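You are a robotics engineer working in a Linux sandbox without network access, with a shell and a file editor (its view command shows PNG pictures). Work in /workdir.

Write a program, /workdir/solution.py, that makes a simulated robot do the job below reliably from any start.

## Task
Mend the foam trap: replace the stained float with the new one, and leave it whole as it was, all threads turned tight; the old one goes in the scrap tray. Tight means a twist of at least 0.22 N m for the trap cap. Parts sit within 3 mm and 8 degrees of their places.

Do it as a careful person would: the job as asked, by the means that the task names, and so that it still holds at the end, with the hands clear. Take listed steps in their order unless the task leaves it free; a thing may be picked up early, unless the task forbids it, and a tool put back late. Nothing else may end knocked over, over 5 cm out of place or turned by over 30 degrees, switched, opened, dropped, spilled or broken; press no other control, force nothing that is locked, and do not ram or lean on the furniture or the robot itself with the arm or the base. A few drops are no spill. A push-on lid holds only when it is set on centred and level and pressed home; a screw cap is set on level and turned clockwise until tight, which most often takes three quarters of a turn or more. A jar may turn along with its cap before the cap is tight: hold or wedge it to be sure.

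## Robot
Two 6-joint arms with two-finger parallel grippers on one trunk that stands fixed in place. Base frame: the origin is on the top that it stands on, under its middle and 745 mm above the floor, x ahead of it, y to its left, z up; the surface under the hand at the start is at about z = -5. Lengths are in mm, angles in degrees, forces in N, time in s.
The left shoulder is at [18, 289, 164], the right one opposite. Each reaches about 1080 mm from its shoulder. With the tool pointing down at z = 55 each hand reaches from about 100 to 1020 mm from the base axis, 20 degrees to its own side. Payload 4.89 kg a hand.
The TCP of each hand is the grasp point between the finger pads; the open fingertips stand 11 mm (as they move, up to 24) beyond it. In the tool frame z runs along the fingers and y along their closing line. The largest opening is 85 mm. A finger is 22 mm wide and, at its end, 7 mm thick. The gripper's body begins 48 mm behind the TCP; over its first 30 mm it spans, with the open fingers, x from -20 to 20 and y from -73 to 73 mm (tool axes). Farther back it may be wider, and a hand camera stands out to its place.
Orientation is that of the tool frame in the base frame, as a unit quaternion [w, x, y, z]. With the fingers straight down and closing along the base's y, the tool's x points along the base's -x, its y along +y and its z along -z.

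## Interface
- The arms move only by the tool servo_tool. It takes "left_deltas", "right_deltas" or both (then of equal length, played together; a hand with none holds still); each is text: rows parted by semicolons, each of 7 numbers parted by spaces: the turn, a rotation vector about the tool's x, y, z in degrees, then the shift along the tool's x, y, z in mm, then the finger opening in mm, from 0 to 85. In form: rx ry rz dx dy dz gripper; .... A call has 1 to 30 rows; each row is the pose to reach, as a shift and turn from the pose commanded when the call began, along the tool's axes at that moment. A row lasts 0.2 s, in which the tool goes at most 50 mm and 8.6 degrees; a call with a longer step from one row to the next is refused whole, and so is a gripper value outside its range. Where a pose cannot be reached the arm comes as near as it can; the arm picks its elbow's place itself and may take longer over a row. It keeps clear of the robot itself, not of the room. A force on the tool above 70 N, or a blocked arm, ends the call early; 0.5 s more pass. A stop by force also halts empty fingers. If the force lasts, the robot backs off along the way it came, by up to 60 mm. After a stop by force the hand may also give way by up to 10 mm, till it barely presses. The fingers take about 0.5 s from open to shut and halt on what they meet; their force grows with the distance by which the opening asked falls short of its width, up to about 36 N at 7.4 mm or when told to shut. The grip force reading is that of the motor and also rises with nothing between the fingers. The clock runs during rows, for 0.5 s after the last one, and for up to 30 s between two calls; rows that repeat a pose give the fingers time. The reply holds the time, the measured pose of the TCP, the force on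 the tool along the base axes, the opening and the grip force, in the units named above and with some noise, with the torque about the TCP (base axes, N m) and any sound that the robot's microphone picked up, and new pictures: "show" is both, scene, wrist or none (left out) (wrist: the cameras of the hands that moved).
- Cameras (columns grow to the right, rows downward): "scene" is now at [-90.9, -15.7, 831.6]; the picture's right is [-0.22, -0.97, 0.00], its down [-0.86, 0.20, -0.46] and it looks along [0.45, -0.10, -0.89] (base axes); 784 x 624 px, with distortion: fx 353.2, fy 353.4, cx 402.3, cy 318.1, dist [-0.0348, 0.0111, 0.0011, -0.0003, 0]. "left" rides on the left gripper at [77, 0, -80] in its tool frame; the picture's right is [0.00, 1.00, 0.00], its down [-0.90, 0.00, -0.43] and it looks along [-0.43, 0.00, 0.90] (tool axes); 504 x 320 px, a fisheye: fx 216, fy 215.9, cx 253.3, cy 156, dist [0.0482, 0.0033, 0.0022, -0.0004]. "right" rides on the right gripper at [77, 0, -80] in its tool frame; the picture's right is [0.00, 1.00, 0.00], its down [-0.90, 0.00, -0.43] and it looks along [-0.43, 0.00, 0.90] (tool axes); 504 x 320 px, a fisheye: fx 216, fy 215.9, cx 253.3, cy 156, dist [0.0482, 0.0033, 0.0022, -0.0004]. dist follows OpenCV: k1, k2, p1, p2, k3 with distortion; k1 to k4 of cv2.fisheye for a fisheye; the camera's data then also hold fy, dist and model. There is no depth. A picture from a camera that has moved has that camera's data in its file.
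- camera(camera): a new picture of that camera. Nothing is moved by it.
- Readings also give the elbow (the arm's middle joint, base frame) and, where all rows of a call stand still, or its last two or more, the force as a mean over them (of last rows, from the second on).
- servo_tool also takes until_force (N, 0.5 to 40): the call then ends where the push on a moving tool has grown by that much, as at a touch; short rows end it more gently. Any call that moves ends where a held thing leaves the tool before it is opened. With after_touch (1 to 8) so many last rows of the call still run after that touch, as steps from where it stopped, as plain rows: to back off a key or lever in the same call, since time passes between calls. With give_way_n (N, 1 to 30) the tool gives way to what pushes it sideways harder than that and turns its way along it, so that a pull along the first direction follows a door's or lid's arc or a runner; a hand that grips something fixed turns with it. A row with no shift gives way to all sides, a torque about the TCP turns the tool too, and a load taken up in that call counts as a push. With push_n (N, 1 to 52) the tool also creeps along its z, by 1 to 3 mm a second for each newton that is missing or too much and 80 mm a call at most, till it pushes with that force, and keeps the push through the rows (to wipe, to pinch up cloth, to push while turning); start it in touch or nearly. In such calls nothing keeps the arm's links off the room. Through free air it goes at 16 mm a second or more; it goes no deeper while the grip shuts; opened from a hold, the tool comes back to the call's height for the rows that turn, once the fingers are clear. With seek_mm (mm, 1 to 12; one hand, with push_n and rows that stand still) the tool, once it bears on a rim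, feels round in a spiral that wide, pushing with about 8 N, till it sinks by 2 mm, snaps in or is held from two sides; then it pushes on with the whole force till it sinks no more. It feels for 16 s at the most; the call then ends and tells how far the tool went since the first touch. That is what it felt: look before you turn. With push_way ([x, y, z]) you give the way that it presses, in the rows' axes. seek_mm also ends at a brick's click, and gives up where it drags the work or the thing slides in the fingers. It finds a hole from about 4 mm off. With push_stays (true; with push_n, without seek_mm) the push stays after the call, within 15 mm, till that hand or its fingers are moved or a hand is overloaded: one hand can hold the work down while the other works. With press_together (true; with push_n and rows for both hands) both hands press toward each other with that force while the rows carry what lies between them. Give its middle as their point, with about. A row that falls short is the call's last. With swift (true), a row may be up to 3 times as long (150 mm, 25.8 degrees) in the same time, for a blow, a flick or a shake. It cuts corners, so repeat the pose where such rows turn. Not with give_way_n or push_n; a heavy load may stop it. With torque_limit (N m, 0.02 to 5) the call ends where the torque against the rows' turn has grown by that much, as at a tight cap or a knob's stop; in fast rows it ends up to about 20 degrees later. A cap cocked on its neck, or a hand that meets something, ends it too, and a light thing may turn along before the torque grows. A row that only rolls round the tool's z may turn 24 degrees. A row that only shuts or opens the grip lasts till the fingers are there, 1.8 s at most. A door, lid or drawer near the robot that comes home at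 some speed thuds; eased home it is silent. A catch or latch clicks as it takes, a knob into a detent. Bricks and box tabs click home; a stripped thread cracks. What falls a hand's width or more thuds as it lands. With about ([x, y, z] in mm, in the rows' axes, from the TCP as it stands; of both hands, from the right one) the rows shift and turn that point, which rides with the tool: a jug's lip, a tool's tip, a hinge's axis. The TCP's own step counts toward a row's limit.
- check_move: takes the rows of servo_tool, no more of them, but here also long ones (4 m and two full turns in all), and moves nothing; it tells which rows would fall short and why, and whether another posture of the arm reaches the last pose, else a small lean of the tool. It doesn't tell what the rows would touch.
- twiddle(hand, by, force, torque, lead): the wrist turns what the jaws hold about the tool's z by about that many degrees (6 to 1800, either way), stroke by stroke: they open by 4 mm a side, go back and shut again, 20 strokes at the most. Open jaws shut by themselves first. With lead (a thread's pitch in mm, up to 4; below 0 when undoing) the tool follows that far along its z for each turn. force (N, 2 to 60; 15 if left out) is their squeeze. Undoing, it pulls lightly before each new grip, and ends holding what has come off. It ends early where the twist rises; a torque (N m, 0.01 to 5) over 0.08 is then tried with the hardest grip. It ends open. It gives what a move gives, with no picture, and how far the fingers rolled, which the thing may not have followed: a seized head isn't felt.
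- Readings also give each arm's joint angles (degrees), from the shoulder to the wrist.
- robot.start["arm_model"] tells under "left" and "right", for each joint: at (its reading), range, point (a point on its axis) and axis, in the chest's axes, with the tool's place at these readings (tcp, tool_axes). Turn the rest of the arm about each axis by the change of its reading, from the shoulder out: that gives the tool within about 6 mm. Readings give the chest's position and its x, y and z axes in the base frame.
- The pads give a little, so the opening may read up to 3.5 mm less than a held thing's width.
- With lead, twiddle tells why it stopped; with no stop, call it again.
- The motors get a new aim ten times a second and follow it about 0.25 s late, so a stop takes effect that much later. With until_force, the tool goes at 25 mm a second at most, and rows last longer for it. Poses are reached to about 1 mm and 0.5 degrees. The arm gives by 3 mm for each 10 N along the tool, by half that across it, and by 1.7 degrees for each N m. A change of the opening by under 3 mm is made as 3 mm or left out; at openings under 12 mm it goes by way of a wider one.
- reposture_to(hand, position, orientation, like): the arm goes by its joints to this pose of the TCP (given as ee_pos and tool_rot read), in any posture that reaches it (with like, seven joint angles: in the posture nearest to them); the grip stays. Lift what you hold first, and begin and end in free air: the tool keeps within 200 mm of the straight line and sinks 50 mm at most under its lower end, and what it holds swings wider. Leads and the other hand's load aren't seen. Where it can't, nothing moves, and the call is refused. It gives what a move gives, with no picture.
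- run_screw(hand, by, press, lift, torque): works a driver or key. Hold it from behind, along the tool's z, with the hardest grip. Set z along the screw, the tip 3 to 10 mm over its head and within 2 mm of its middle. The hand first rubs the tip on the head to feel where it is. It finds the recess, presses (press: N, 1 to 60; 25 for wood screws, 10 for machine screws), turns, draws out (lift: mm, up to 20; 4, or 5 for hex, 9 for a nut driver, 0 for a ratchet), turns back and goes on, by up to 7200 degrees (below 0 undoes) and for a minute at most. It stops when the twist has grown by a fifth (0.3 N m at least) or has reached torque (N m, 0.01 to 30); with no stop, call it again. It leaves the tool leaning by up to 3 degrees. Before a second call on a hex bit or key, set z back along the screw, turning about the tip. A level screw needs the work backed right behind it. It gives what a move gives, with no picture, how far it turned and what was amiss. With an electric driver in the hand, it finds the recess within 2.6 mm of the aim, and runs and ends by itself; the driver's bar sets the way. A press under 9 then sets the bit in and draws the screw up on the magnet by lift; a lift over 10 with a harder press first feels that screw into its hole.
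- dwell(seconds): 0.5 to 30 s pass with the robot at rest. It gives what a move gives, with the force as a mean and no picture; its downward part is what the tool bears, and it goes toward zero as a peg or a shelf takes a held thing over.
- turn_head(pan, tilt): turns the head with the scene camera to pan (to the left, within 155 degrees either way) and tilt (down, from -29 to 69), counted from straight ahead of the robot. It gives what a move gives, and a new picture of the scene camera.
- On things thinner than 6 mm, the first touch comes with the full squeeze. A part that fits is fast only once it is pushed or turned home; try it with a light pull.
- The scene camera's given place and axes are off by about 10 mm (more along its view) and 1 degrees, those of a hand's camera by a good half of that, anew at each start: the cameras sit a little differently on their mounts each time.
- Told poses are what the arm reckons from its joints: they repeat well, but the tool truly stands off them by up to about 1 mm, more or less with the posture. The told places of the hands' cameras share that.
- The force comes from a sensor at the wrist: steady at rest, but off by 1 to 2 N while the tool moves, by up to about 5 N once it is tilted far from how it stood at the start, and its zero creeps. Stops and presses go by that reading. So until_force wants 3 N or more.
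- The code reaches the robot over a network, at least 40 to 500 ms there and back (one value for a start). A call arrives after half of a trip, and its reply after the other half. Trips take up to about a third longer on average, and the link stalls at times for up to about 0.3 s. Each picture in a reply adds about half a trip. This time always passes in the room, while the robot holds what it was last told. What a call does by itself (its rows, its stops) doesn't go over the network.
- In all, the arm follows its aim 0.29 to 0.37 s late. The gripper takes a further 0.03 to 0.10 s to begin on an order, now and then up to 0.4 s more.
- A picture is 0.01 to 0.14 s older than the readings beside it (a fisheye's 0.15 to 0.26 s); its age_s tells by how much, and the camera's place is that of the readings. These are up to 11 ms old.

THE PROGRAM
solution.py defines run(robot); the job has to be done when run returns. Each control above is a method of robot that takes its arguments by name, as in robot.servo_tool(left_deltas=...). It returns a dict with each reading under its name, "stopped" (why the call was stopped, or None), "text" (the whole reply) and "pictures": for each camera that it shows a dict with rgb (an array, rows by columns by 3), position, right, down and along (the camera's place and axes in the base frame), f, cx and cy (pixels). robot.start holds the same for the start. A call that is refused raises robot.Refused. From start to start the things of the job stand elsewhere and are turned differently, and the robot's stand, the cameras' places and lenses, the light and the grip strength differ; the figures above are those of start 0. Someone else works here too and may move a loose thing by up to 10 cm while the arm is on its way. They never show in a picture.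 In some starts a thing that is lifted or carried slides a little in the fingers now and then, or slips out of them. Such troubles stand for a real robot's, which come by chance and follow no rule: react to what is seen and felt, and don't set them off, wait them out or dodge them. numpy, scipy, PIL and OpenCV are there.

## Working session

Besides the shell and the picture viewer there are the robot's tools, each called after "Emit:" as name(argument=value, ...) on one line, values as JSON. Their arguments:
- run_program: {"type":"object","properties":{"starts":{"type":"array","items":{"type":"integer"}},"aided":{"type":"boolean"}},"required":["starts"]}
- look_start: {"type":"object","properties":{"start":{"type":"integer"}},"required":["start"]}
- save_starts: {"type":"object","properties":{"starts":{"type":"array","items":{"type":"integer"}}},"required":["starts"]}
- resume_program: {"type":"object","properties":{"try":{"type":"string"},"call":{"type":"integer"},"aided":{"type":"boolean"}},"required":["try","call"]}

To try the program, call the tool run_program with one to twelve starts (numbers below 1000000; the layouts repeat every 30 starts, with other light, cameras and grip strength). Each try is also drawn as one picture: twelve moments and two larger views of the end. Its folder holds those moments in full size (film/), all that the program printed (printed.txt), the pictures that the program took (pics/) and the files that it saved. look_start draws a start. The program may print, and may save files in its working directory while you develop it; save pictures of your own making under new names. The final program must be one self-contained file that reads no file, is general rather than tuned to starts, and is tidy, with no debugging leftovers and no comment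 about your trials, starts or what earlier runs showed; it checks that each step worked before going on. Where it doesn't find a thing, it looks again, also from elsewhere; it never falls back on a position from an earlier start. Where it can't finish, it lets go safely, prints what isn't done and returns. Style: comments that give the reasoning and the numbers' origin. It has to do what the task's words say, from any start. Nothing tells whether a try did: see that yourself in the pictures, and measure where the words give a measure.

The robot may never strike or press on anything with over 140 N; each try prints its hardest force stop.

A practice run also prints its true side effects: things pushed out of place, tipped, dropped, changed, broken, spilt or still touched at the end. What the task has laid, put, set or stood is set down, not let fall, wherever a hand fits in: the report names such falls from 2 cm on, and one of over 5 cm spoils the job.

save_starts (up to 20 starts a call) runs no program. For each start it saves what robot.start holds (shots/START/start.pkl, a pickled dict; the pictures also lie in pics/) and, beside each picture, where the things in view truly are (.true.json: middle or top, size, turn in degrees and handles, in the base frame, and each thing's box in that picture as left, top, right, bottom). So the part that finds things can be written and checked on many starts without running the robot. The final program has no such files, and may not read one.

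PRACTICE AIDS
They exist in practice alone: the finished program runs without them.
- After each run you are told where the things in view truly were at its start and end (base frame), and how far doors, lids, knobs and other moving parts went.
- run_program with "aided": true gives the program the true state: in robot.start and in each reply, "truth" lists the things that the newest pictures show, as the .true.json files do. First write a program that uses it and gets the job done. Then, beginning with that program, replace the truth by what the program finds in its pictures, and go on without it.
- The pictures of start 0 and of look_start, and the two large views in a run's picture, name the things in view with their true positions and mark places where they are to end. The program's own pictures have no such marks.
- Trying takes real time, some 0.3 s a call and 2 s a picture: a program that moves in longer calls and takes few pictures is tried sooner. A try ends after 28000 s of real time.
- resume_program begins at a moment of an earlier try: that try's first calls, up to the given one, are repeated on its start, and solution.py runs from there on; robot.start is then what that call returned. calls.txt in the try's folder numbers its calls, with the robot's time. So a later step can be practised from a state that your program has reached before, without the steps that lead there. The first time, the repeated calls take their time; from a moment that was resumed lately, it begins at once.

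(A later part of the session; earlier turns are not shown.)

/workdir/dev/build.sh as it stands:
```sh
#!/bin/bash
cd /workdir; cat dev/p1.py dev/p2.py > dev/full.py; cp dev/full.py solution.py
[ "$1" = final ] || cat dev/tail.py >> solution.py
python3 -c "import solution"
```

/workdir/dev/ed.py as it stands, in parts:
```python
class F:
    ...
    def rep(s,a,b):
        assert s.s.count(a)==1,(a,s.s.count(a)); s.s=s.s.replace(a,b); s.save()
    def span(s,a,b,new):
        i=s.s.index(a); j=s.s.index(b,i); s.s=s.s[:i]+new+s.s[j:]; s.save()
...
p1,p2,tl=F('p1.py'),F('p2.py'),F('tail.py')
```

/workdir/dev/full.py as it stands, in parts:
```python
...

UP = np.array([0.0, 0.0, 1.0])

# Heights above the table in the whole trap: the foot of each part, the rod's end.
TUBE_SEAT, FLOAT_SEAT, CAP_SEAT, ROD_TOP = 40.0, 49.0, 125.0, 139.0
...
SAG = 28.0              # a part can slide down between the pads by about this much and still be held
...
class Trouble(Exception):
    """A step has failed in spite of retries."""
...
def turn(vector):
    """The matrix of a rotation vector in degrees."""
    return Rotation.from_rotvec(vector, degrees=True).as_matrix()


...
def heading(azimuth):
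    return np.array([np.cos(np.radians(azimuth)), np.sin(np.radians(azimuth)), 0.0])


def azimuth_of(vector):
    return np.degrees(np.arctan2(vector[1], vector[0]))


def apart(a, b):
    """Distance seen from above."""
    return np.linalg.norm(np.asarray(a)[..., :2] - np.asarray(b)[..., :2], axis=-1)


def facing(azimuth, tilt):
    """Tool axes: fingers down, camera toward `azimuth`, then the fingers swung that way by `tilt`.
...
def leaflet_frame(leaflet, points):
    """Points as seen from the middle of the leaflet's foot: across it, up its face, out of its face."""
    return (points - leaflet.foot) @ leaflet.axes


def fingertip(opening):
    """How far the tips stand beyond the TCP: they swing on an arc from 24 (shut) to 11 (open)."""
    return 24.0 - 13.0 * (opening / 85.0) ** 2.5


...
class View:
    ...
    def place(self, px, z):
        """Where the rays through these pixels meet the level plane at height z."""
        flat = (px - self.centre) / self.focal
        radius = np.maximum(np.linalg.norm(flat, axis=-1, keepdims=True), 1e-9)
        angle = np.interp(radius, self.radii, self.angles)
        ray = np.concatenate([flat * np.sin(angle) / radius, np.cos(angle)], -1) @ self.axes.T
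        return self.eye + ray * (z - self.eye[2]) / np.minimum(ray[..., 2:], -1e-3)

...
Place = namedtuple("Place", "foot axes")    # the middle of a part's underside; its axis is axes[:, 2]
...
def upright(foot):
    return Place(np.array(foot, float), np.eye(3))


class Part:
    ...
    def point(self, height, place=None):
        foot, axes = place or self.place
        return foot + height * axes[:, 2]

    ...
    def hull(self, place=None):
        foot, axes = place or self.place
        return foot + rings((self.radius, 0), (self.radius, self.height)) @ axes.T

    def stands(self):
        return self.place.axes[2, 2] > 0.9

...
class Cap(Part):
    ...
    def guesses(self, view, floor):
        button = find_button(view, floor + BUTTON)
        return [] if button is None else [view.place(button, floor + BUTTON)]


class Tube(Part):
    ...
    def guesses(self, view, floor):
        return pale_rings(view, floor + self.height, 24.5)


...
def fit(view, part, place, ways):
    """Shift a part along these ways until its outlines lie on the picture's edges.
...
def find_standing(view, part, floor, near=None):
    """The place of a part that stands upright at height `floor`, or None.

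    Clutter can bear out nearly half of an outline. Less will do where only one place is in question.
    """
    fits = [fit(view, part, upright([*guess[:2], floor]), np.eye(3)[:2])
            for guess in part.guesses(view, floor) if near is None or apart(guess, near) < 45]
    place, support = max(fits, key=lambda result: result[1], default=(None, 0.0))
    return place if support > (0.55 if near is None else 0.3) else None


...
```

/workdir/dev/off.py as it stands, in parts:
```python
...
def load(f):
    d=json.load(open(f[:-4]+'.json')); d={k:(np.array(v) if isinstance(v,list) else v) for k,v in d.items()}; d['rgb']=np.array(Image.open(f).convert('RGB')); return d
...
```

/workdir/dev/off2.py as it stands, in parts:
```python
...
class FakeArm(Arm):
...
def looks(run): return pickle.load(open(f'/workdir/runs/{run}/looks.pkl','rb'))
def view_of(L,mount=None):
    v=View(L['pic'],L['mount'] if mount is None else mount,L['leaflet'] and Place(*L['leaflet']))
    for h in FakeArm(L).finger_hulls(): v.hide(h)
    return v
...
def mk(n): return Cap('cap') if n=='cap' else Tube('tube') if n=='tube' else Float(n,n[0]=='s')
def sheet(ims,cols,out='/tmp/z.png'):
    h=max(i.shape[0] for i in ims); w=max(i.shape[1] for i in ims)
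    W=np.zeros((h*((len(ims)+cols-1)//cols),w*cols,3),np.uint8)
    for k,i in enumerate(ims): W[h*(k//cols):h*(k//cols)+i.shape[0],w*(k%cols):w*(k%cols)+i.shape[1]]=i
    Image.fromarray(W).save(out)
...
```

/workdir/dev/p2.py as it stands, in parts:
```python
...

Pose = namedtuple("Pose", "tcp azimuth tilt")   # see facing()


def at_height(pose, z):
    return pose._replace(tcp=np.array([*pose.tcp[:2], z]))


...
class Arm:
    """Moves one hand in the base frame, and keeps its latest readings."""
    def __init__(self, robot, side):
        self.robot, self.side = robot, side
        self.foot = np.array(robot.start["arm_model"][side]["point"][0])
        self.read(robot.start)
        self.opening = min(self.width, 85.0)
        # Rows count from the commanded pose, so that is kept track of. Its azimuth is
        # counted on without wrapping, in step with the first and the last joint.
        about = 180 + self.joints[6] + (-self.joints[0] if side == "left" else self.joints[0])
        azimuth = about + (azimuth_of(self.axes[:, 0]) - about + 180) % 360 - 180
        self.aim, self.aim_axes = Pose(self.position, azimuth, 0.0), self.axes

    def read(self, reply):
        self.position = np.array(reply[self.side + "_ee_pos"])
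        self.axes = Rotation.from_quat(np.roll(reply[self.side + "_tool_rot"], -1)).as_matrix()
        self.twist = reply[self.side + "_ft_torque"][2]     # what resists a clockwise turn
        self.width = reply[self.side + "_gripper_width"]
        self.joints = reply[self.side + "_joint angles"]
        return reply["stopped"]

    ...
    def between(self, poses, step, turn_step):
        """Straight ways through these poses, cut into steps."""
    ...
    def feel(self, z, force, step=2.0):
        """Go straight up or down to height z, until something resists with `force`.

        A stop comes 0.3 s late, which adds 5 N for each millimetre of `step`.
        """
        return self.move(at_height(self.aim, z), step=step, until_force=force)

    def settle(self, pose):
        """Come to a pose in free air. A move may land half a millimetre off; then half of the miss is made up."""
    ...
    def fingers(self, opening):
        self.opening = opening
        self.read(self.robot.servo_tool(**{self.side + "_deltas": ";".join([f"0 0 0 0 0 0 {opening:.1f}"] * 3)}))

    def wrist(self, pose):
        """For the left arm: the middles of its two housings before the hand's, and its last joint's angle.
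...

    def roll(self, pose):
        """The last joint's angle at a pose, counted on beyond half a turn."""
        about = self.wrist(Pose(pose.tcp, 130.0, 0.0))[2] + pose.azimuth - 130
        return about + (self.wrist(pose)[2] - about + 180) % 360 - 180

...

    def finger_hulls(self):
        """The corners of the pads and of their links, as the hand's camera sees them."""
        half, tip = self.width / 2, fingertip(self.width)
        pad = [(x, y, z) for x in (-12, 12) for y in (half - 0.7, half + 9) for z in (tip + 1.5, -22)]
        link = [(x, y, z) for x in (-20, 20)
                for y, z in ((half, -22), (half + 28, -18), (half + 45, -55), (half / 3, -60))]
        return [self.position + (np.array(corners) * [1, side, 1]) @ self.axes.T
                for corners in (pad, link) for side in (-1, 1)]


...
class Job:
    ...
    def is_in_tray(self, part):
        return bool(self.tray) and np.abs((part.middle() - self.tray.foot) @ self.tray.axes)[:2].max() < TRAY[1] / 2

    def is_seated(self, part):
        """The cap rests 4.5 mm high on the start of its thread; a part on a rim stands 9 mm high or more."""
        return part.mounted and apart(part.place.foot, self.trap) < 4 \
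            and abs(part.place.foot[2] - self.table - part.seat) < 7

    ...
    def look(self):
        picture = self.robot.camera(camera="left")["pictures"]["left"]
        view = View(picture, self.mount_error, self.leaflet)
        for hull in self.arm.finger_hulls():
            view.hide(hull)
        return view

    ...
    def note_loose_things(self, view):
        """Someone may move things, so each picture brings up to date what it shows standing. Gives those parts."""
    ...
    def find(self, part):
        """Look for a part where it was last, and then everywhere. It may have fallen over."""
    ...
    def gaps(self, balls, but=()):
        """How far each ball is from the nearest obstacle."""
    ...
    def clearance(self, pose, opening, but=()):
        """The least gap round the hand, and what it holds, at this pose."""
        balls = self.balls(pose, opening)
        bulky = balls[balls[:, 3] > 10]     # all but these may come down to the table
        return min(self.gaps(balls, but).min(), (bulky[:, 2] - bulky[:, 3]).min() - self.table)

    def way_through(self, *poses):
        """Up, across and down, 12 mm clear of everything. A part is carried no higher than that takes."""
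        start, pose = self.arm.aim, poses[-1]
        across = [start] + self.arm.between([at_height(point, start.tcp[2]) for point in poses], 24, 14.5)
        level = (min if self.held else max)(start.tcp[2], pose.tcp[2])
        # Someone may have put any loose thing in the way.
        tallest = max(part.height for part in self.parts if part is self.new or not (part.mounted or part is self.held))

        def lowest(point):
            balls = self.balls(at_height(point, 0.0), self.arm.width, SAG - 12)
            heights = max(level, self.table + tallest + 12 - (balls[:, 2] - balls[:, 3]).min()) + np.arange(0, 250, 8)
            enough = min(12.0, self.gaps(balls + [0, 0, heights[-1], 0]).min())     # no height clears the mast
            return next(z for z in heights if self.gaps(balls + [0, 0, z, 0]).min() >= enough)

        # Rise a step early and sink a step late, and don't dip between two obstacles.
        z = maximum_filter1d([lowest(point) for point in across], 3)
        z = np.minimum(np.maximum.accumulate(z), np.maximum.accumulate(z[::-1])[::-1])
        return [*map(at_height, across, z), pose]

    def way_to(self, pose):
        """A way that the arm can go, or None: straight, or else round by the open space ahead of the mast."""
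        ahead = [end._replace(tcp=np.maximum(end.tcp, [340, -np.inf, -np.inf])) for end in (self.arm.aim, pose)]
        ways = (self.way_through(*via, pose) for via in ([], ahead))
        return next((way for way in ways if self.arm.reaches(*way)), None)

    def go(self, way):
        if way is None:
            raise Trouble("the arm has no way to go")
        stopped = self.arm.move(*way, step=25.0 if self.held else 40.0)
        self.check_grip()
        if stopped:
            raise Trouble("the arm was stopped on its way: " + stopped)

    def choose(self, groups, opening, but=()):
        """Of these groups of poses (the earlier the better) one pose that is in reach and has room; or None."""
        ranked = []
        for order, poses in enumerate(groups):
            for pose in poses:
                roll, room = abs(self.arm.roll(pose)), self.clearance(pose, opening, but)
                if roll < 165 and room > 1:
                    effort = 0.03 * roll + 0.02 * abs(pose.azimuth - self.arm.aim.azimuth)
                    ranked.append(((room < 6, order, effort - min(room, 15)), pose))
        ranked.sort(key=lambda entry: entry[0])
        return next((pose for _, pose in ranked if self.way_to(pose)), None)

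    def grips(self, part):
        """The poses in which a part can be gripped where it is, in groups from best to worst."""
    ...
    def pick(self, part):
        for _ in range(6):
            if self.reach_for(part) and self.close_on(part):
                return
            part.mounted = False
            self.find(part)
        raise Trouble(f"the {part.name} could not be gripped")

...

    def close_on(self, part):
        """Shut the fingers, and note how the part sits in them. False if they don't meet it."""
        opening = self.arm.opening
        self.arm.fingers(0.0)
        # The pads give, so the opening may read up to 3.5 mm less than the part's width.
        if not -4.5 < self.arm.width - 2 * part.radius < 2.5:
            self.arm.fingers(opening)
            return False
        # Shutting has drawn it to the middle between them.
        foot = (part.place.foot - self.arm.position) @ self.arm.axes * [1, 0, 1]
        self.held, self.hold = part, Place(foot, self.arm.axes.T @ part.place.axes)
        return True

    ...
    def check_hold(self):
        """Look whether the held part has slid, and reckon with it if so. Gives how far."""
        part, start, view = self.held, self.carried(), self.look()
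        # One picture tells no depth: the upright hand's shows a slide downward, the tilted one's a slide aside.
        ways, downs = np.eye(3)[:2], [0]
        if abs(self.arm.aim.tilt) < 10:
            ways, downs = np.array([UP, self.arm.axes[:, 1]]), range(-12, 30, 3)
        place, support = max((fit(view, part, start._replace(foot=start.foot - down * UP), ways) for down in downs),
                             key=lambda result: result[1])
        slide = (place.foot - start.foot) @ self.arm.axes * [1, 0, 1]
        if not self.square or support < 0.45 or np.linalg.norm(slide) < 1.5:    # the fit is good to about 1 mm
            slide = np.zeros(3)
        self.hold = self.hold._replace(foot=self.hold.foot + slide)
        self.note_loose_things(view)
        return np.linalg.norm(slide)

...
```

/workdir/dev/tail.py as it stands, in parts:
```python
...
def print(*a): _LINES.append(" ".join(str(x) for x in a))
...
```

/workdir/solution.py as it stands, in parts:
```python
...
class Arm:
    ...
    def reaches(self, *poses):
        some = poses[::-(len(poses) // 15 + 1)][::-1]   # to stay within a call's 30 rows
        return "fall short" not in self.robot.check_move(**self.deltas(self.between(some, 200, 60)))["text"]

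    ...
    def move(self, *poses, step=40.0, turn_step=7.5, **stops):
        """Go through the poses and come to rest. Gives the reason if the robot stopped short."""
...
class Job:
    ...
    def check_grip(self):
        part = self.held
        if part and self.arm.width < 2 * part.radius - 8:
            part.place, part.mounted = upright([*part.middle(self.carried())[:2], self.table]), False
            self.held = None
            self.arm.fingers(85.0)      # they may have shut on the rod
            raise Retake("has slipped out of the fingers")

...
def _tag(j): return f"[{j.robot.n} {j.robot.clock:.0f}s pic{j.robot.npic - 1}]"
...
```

View /workdir/runs/021_start31/film.png

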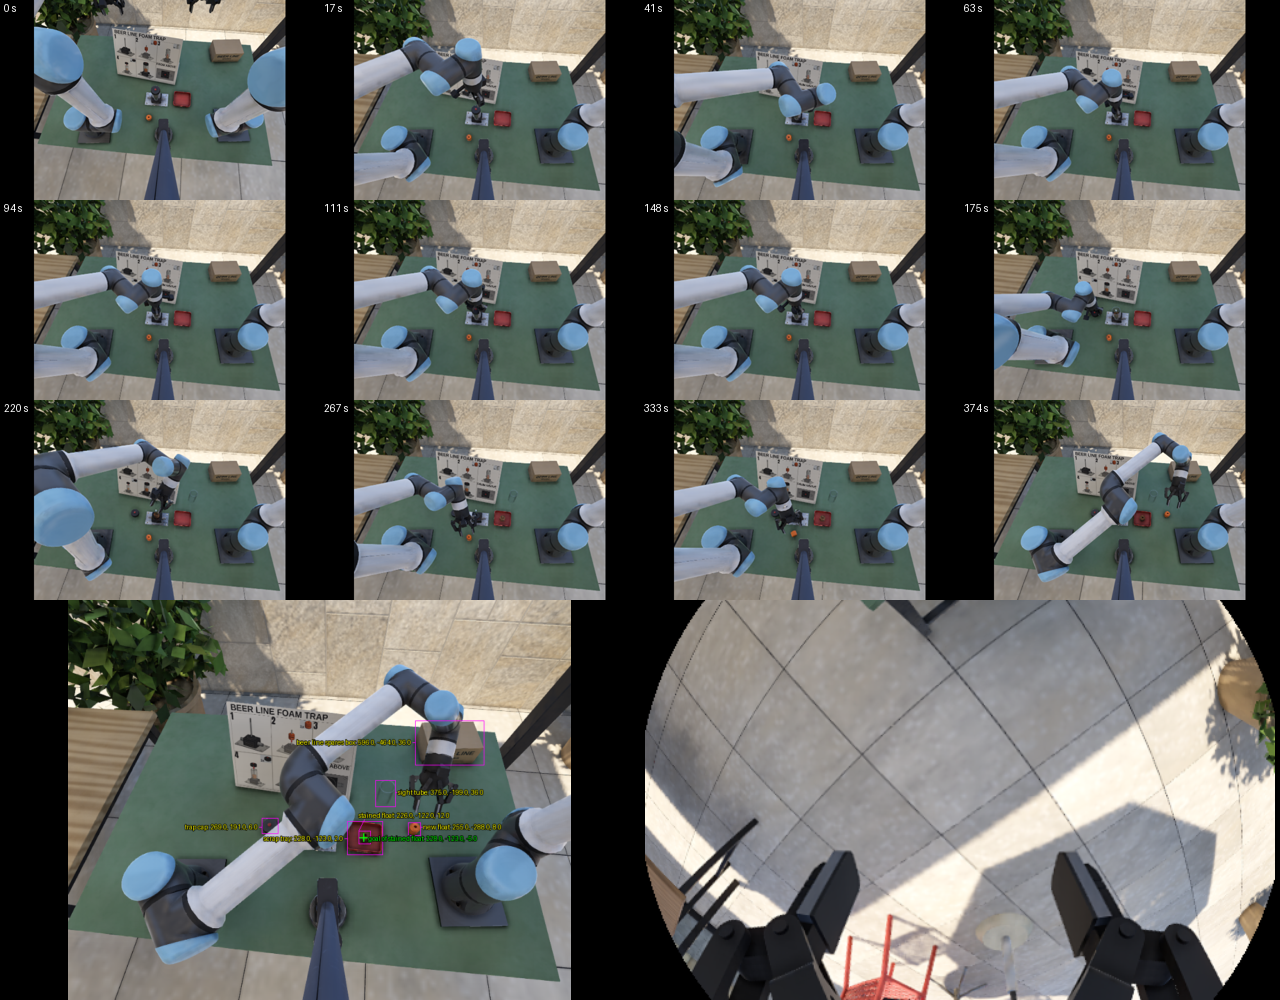

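```bash
cd /workdir && cat dev/off.py | head -30; cat > /tmp/a.py <<'E'
exec(open('/workdir/dev/off2.py').read())
L=looks('021_start36'); M=looks('021_start31')
ims=[]
for i in (26,27,29,30):
    v=view_of(L[i]); t=mk('tube')
    g=t.guesses(v,L[i]['table'])
    print(i,L[i]['pos'],g,[ (fit(v,t,upright([*q[:2],L[i]['table']]),np.eye(3)[:2])) [1] for q in g], fit(v,t,upright([314.3,24.8,L[i]['table']]),np.eye(3)[:2]))
    ims.append(np.array(v.picture['rgb'],np.uint8))
ims+= [np.array(M[i]['pic']['rgb'],np.uint8) for i in (25,35)]
sheet(ims,2)
import pickle
s=pickle.load(open('/workdir/shots/0/start.pkl','rb'))
for k,v in s['arm_model']['left'].items(): print(k,v)
E
python3 /tmp/a.py
```

```text
import sys,json,glob,pickle,time; sys.path.insert(0,'/workdir/dev')
from PIL import Image
from full import *
import full
np.set_printoptions(suppress=True,linewidth=200,precision=2)
def load(f):
    d=json.load(open(f[:-4]+'.json')); d={k:(np.array(v) if isinstance(v,list) else v) for k,v in d.items()}; d['rgb']=np.array(Image.open(f).convert('RGB')); return d
def truth(s):
    T={}
    for c in ['scene','left','right']:
        for t in json.load(open(f'/workdir/shots/{s}/pics/000_{c}.true.json'))['things']: t.setdefault('centre',t.get('top')); t['centre']=np.array(t['centre']); T[t['name']]=t
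    return T
26 [314.2  26.2 123.3] [array([315.  ,  25.  ,  88.69]), array([225.  ,  49.  ,  88.69]), array([223.5 ,  35.5 ,  88.69]), array([219.  ,  19.  ,  88.69])] [np.float64(1.0), np.float64(0.21875), np.float64(0.23958333333333334), np.float64(0.15625)] (Place(foot=array([314.32,  24.72,  -1.31]), axes=array([[1., 0., 0.],
       [0., 1., 0.],
       [0., 0., 1.]])), np.float64(1.0))
27 [314.3  24.5  75.2] [array([226.5 ,  40.  ,  88.69]), array([243.  ,  49.  ,  88.69])] [np.float64(0.1348314606741573), 0.0] (Place(foot=array([314.19,  24.57,  -1.31]), axes=array([[1., 0., 0.],
       [0., 1., 0.],
       [0., 0., 1.]])), np.float64(0.59375))
29 [314.2  24.4 123.9] [array([313.5 ,  25.  ,  88.69]), array([225.  ,  47.5 ,  88.69]), array([223.5 ,  35.5 ,  88.69]), array([178.5 , -86.  ,  88.69])] [np.float64(1.0), np.float64(0.2127659574468085), np.float64(0.16666666666666666), np.float64(0.3229166666666667)] (Place(foot=array([314.15,  24.55,  -1.31]), axes=array([[1., 0., 0.],
       [0., 1., 0.],
       [0., 0., 1.]])), np.float64(1.0))
30 [314.3  24.2  75. ] [array([226.5 ,  40.  ,  88.69])] [np.float64(0.1590909090909091)] (Place(foot=array([314.05,  24.67,  -1.31]), axes=array([[1., 0., 0.],
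       [0., 1., 0.],
       [0., 0., 1.]])), np.float64(0.5833333333333334))
at [17.72, -4.55, 0.01, 83.58, 79.01, 90.01, 17.65]
range [[-170.0, 170.0], [-95.0, 112.0], [0.0, 0.0], [2.0, 164.0], [-66.0, 273.0], [-170.0, 170.0], [-175.0, 175.0]]
point [[60.0, 420.0, 0.0], [18.0, 288.5, 0.0], [18.0, 288.5, 0.0], [25.7, 423.6, 423.7], [392.3, 306.5, 498.3], [353.7, 185.5, 498.3], [448.9, 155.1, 398.3]]
axis [[0.0, 0.0, -1.0], [0.3043, 0.9526, 0.0], [0.0, 0.0, 0.0], [0.3043, 0.9526, 0.0], [-0.3043, -0.9526, 0.0], [0.9526, -0.3043, -0.0003], [0.0002, -0.0002, 1.0]]
slides [False, False, False, False, False, False, False]
tcp [448.9, 155.1, 256.2]
tool_axes [[-1.0, 0.0012, 0.0002], [0.0012, 1.0, 0.0002], [-0.0002, 0.0002, -1.0]]
```

View /tmp/z.png

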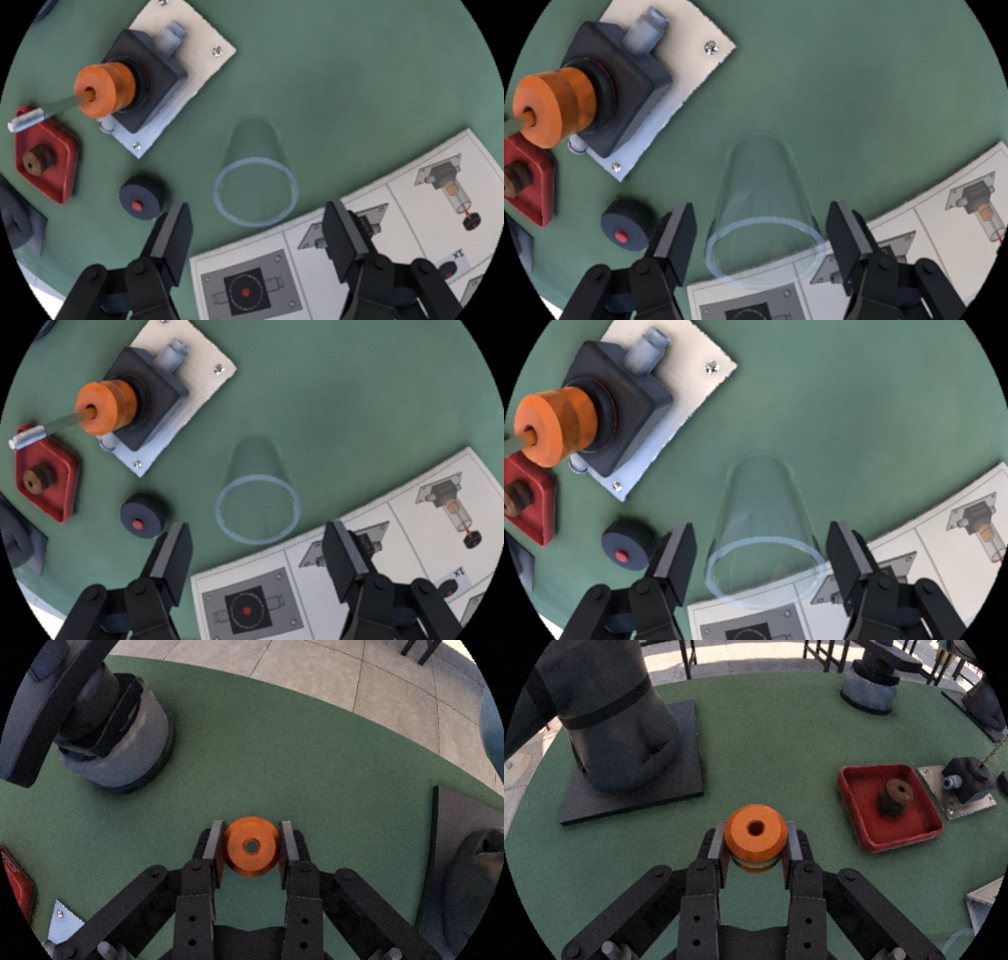

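```bash
cd /workdir && cat > /tmp/a.py <<'E'
exec(open('/workdir/dev/off2.py').read())
M=looks('021_start31'); L=M[35]
a=FakeArm(L); a.foot=np.array([60,420,0.])
lf=Place(*L['leaflet'])
print([ (k,v) for l in M for k,v in l['truth'].items() if k=='leaflet'][:1])
for z in (75.5,15):
  pose=Pose(np.array([265.8,-293.3,z]),165,60)
  w2,w1,_=a.wrist(pose)
  sh=a.foot+164*UP; span=w1-sh; d=np.linalg.norm(span); al=(d*d+425**2-392**2)/2/d
  up=UP-span*span[2]/d/d; up/=np.linalg.norm(up)
  el=sh+al*span/d+np.sqrt(max(425**2-al**2,0))*up
  print(d,el,w1,w2)
  for p in np.linspace(el,w1,9):
    ac,u,b=leaflet_frame(lf,p); print(p, np.array([abs(ac)-210,u-305,b]))
E
python3 /tmp/a.py; sed -n 219,230p runs/021_start31/calls.txt | cut -c1-200
```

```text
[('leaflet', {'name': 'leaflet', 'centre': [480.0, 101.0, 124.0], 'size': [420.0, 193.0, 265.0], 'yaw': -103.0, 'tilt': 0, 'foot_top_z': [-9.0, 257.0]})]
807.788836468742 [301.89  91.58 283.41] [ 534.33 -224.    277.12] [ 432.73 -300.21  277.12]
[301.89  91.58 283.41] [-161.56  -89.18  209.32]
[330.94  52.14 282.62] [-129.33  -71.41  176.97]
[360.    12.69 281.84] [-97.11 -53.64 144.61]
[389.05 -26.76 281.05] [-64.88 -35.87 112.26]
[418.11 -66.21 280.26] [-32.66 -18.1   79.91]
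[ 447.16 -105.66  279.48] [-0.43 -0.32 47.55]
[ 476.22 -145.11  278.69] [31.79 17.45 15.2 ]
[ 505.27 -184.56  277.9 ] [ 64.02  35.22 -17.15]
[ 534.33 -224.    277.12] [ 96.24  52.99 -49.51]
801.5583736833589 [304.04  88.66 270.22] [ 534.33 -224.    216.62] [ 432.73 -300.21  216.62]
[304.04  88.66 270.22] [-159.17  -99.23  200.36]
[332.83  49.58 263.52] [-127.24  -86.75  165.34]
[361.61  10.49 256.82] [-95.32 -74.28 130.33]
[390.4  -28.59 250.12] [-63.39 -61.8   95.31]
[419.18 -67.67 243.42] [-31.46 -49.32  60.3 ]
[ 447.97 -106.75  236.72] [  0.46 -36.84  25.29]
[ 476.76 -145.84  230.02] [ 32.39 -24.36  -9.73]
[ 505.54 -184.92  223.32] [ 64.32 -11.88 -44.74]
[ 534.33 -224.    216.62] [ 96.24   0.59 -79.76]
219 345.2 s check_move
220 350.5 s servo_tool
221 354.6 s servo_tool
222 355.7 s servo_tool
223 356.8 s servo_tool
224 358.0 s servo_tool
225 359.1 s servo_tool
226 359.1 s camera
227 364.6 s servo_tool
228 367.1 s servo_tool
229 368.7 s servo_tool
230 368.8 s check_move
```

```bash
cd /workdir && cat dev/ed.py && cat > /tmp/e.py <<'E'
exec(open('/workdir/dev/ed.py').read())
p2.rep('''        self.foot = np.array(robot.start["arm_model"][side]["point"][0])
''','''        self.foot = np.array(robot.start["arm_model"][side]["point"][0])
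        self.shoulder = self.foot + robot.start["chest position"]
''')
p2.span('''    def roll(self, pose):''','''    def finger_hulls(self):''','''    def elbow(self, wrist):
        """Where the elbow, which is up, lies for this end of the forearm."""
        span = wrist - self.shoulder
        length = np.linalg.norm(span)
        rise = np.degrees(np.arccos(min(1.0, (length**2 + UPPER_ARM**2 - FOREARM**2) / (2 * length * UPPER_ARM))))
        return self.shoulder + turn(rise * heading(azimuth_of(span) - 90)) @ span * UPPER_ARM / length

    def roll(self, pose):
        """The last joint's angle at a pose, counted on beyond half a turn."""
        about = self.wrist(Pose(pose.tcp, 130.0, 0.0))[2] + pose.azimuth - 130
        return about + (self.wrist(pose)[2] - about + 180) % 360 - 180

    def is_at_ease(self, pose):
        """False near the last joint's limit or at full stretch, from where the arm could hardly go on."""
        stretch = np.linalg.norm(self.wrist(pose)[1] - self.shoulder)
        return abs(self.roll(pose)) < 165 and stretch < UPPER_ARM + FOREARM - 25

    def balls(self, pose, opening):
        """Balls (x, y, z, radius) that cover the fingers, the gripper, its camera, the wrist and the forearm."""
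        half, tip = opening / 2, fingertip(opening)
        balls = [(0, 0, -105, 40), (0, 0, -145, 44), (0, 0, -190, 50), (0, 0, -242, 64),
                 (77, 0, -88, 25), (50, 0, -110, 25)]
        for side in (-1, 1):
            balls += [(x, side * (half + 4), z, 6.5) for x in (-6, 6) for z in (tip - 5, tip - 16, -8)]
            balls += [(0, side * (half + 14), -24, 16), (0, side * (half + 16), -42, 20), (0, side * 42, -66, 26)]
        balls = np.array(balls, float)
        balls[:, :3] = pose.tcp + balls[:, :3] @ facing(*pose[1:]).T
        outer, inner, _ = self.wrist(pose)
        forearm = np.linspace([*self.elbow(inner), 46], [*inner, 46], 9)
        return np.vstack([balls, [*outer, 66], [*inner, 66], forearm])

''')
p2.rep('''Pose = namedtuple("Pose", "tcp azimuth tilt")   # see facing()
''','''Pose = namedtuple("Pose", "tcp azimuth tilt")   # see facing()
UPPER_ARM, FOREARM = 424.0, 392.0               # from arm_model
''')
p2.rep('''            if abs(self.arm.roll(pose)) < 165 and self.clearance(pose, self.arm.width) > 8 \\
                    and (way := self.way_to(pose)):''','''            if self.arm.is_at_ease(pose) and self.clearance(pose, self.arm.width) > 8 and (way := self.way_to(pose)):''')
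p2.span('''        start, pose = self.arm.aim, poses[-1]
        across''','''        # Rise a step early''','''        start, pose = self.arm.aim, poses[-1]
        across = [start] + self.arm.between(poses, 24, 14.5)
        # Someone may have put any loose thing in the way.
        tallest = max(part.height for part in self.parts if part is self.new or not (part.mounted or part is self.held))

        def lowest(point):
            def balls(z):
                return self.balls(at_height(point, z), self.arm.width, SAG - 12)

            level = min(start.tcp[2], pose.tcp[2]) if self.held else point.tcp[2]
            underside = np.min(balls(0.0) @ [0, 0, 1, -1])
            heights = max(level, self.table + tallest + 12 - underside) + np.arange(0, 250, 8)
            enough = min(12.0, self.gaps(balls(heights[-1])).min())     # no height clears the mast
            return next(z for z in heights if self.gaps(balls(z)).min() >= enough)

''')
p2.rep('''                roll, room = abs(self.arm.roll(pose)), self.clearance(pose, opening, but)
                if roll < 165 and room > 1:
                    effort = 0.03 * roll + 0.02 * abs(pose.azimuth - self.arm.aim.azimuth)''','''                if self.arm.is_at_ease(pose) and (room := self.clearance(pose, opening, but)) > 1:
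                    effort = 0.03 * abs(self.arm.roll(pose)) + 0.02 * abs(pose.azimuth - self.arm.aim.azimuth)''')
E
python3 /tmp/e.py; python3 - <<'E'
import pickle
s=pickle.load(open('/workdir/shots/0/start.pkl','rb')); print([k for k in s])
E
grep -n "def pick" -A42 dev/p2.py | head -5
```

```text
class F:
    def __init__(s,f): s.f='/workdir/dev/'+f; s.s=open(s.f).read()
    def rep(s,a,b):
        assert s.s.count(a)==1,(a,s.s.count(a)); s.s=s.s.replace(a,b); s.save()
    def span(s,a,b,new):
        i=s.s.index(a); j=s.s.index(b,i); s.s=s.s[:i]+new+s.s[j:]; s.save()
    def save(s): open(s.f,'w').write(s.s)
p1,p2,tl=F('p1.py'),F('p2.py'),F('tail.py')
['stopped', 'text', 'clock', 'left_ee_pos', 'left_tool_rot', 'left_ft_force', 'left_ft_torque', 'left_gripper_width', 'left_gripper_force', 'left_joint angles', 'left_elbow', 'right_ee_pos', 'right_tool_rot', 'right_ft_force', 'right_ft_torque', 'right_gripper_width', 'right_gripper_force', 'right_joint angles', 'right_elbow', 'chest position', 'chest axes', 'head pan, tilt', 'pictures', 'arm_model']
538:    def pick(self, part):
539-        for _ in range(6):
540-            if self.reach_for(part) and self.close_on(part):
541-                return
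542-            part.mounted = False
```

```bash
cd /workdir && cat > /tmp/e.py <<'E'
exec(open('/workdir/dev/ed.py').read())
p2.span('''    def pick(self, part):''','''    def close_on(self, part):''','''    def pick(self, part):
        tried = []
        for _ in range(6):
            if self.reach_for(part, tried) and self.close_on(part):
                return
            tried.append(self.arm.aim)
            part.mounted = False
            self.find(part)
        raise Trouble(f"the {part.name} could not be gripped")

    def reach_for(self, part, tried):
        """Bring the open fingers round a part, if possible in a way not yet tried. False if it isn't there.

        One that stands loose is measured from above, and again between the fingers.
        """
        def is_new(pose):
            return all(apart(pose.tcp, other.tcp) > 20 or abs(pose.azimuth - other.azimuth) > 40 for other in tried)

        sure = self.is_seated(part) if part.mounted else part.stands()
        opening = min(2 * part.radius + (20 if sure else 30), 85.0)
        but = (part, "trap" if part.mounted else "tray" if self.is_in_tray(part) else None)
        groups = self.grips(part)
        grip = self.choose([filter(is_new, poses) for poses in groups], opening, but) or self.choose(groups, opening, but)
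        if grip is None:
            raise Trouble(f"the hand can't get at the {part.name}")
        self.square = sure and (grip.tilt == 0 or isinstance(part, Float))
        offset = grip.tcp - part.place.foot
        hover = 35 + max(part.hull()[:, 2].max(), self.table + (ROD_TOP if part.mounted else self.tube.height))

        def aimed():
            return grip._replace(tcp=part.place.foot + offset)

        def is_there():
            if part.mounted or not sure:
                return True
            view = self.look()
            self.note_loose_things(view)
            part.place, support = fit(view, part, part.place, LEVEL)
            return support > 0.4 and apart(aimed().tcp, grip.tcp) < 6 and self.clearance(aimed(), opening, but) > -1

        self.arm.opening = max(opening, self.arm.opening)
        self.go(self.way_to(at_height(grip, hover)))
        if not is_there():
            return False
        self.arm.opening = opening
        self.arm.settle(at_height(aimed(), hover))
        if self.arm.feel(aimed().tcp[2], 6, step=5.0) or not is_there():
            return False
        self.arm.settle(aimed())
        return True

''')
p1.rep('''UP = np.array([0.0, 0.0, 1.0])
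''','''UP = np.array([0.0, 0.0, 1.0])
LEVEL = np.eye(3)[:2]   # the two ways along the table
''')
p1.rep("upright([*guess[:2], floor]), np.eye(3)[:2])","upright([*guess[:2], floor]), LEVEL)")
p2.rep("ways, downs = np.eye(3)[:2], [0]","ways, downs = LEVEL, [0]")
E
python3 /tmp/e.py; dev/build.sh; cat > /tmp/a.py <<'E'
exec(open('/workdir/dev/off2.py').read())
class R: start=pickle.load(open('/workdir/shots/0/start.pkl','rb'))
a=Arm(R,'left'); print(a.aim, a.elbow(a.wrist(a.aim)[1]), R.start['left_elbow'])
E
python3 /tmp/a.py
```

```text
Pose(tcp=array([448.9, 155.2, 420.3]), azimuth=np.float64(179.88540847917102), tilt=0.0) [ 28.29 430.97 586.66] [25.9, 423.9, 587.8]
```

```bash
cd /workdir && cat > dev/drop.py <<'E'

# ======== practice-only: the harness lets parts fall, to test the recovery ========
_go = Job.go
def _dropping_go(j, way):
    if not hasattr(j, "_rng"):
        j._rng = np.random.default_rng(int(abs(j.robot.start["pictures"]["scene"]["position"][1]) * 1000) + SEED)
        j._plan = {p.name: int(j._rng.integers(0, 2)) if p in (j.cap, j.tube) else 0 for p in j.parts if j._rng.random() < PROB[p.name]}
        print("   plan", j._plan)
    p = j.held
    if p and way and p.name in j._plan:
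        j._plan[p.name] -= 1
        if j._plan[p.name] < 0:
            del j._plan[p.name]
            k = max(2, int(len(way) * j._rng.uniform(0.25, 0.85)))
            j.arm.move(*way[:k], step=25.0)
            for _ in range(10):
                pose = at_height(j.arm.aim, j.arm.aim.tcp[2] + 25)._replace(tilt=j._rng.choice([-30, 45, 55]) if j.arm.aim.tilt < 10 else j._rng.choice([-20, 0]))
                if j.clearance(pose, j.arm.width) > 8 and j.arm.is_at_ease(pose) and j.arm.reaches(pose):
                    j.arm.move(at_height(j.arm.aim, pose.tcp[2]), pose); break
            j.arm.fingers(85.0); j.arm.fingers(0.0)
            print(_tag(j), "HARNESS DROP", p.name, j.arm.aim)
            j.check_grip()
    return _go(j, way)
Job.go = _dropping_go
SEED = 0
PROB = {"cap": 0.5, "tube": 0.6, "stained float": 0.4, "new float": 0.6}
E
cat dev/drop.py >> solution.py; python3 -c "import solution"
```

```text
(no output)
```

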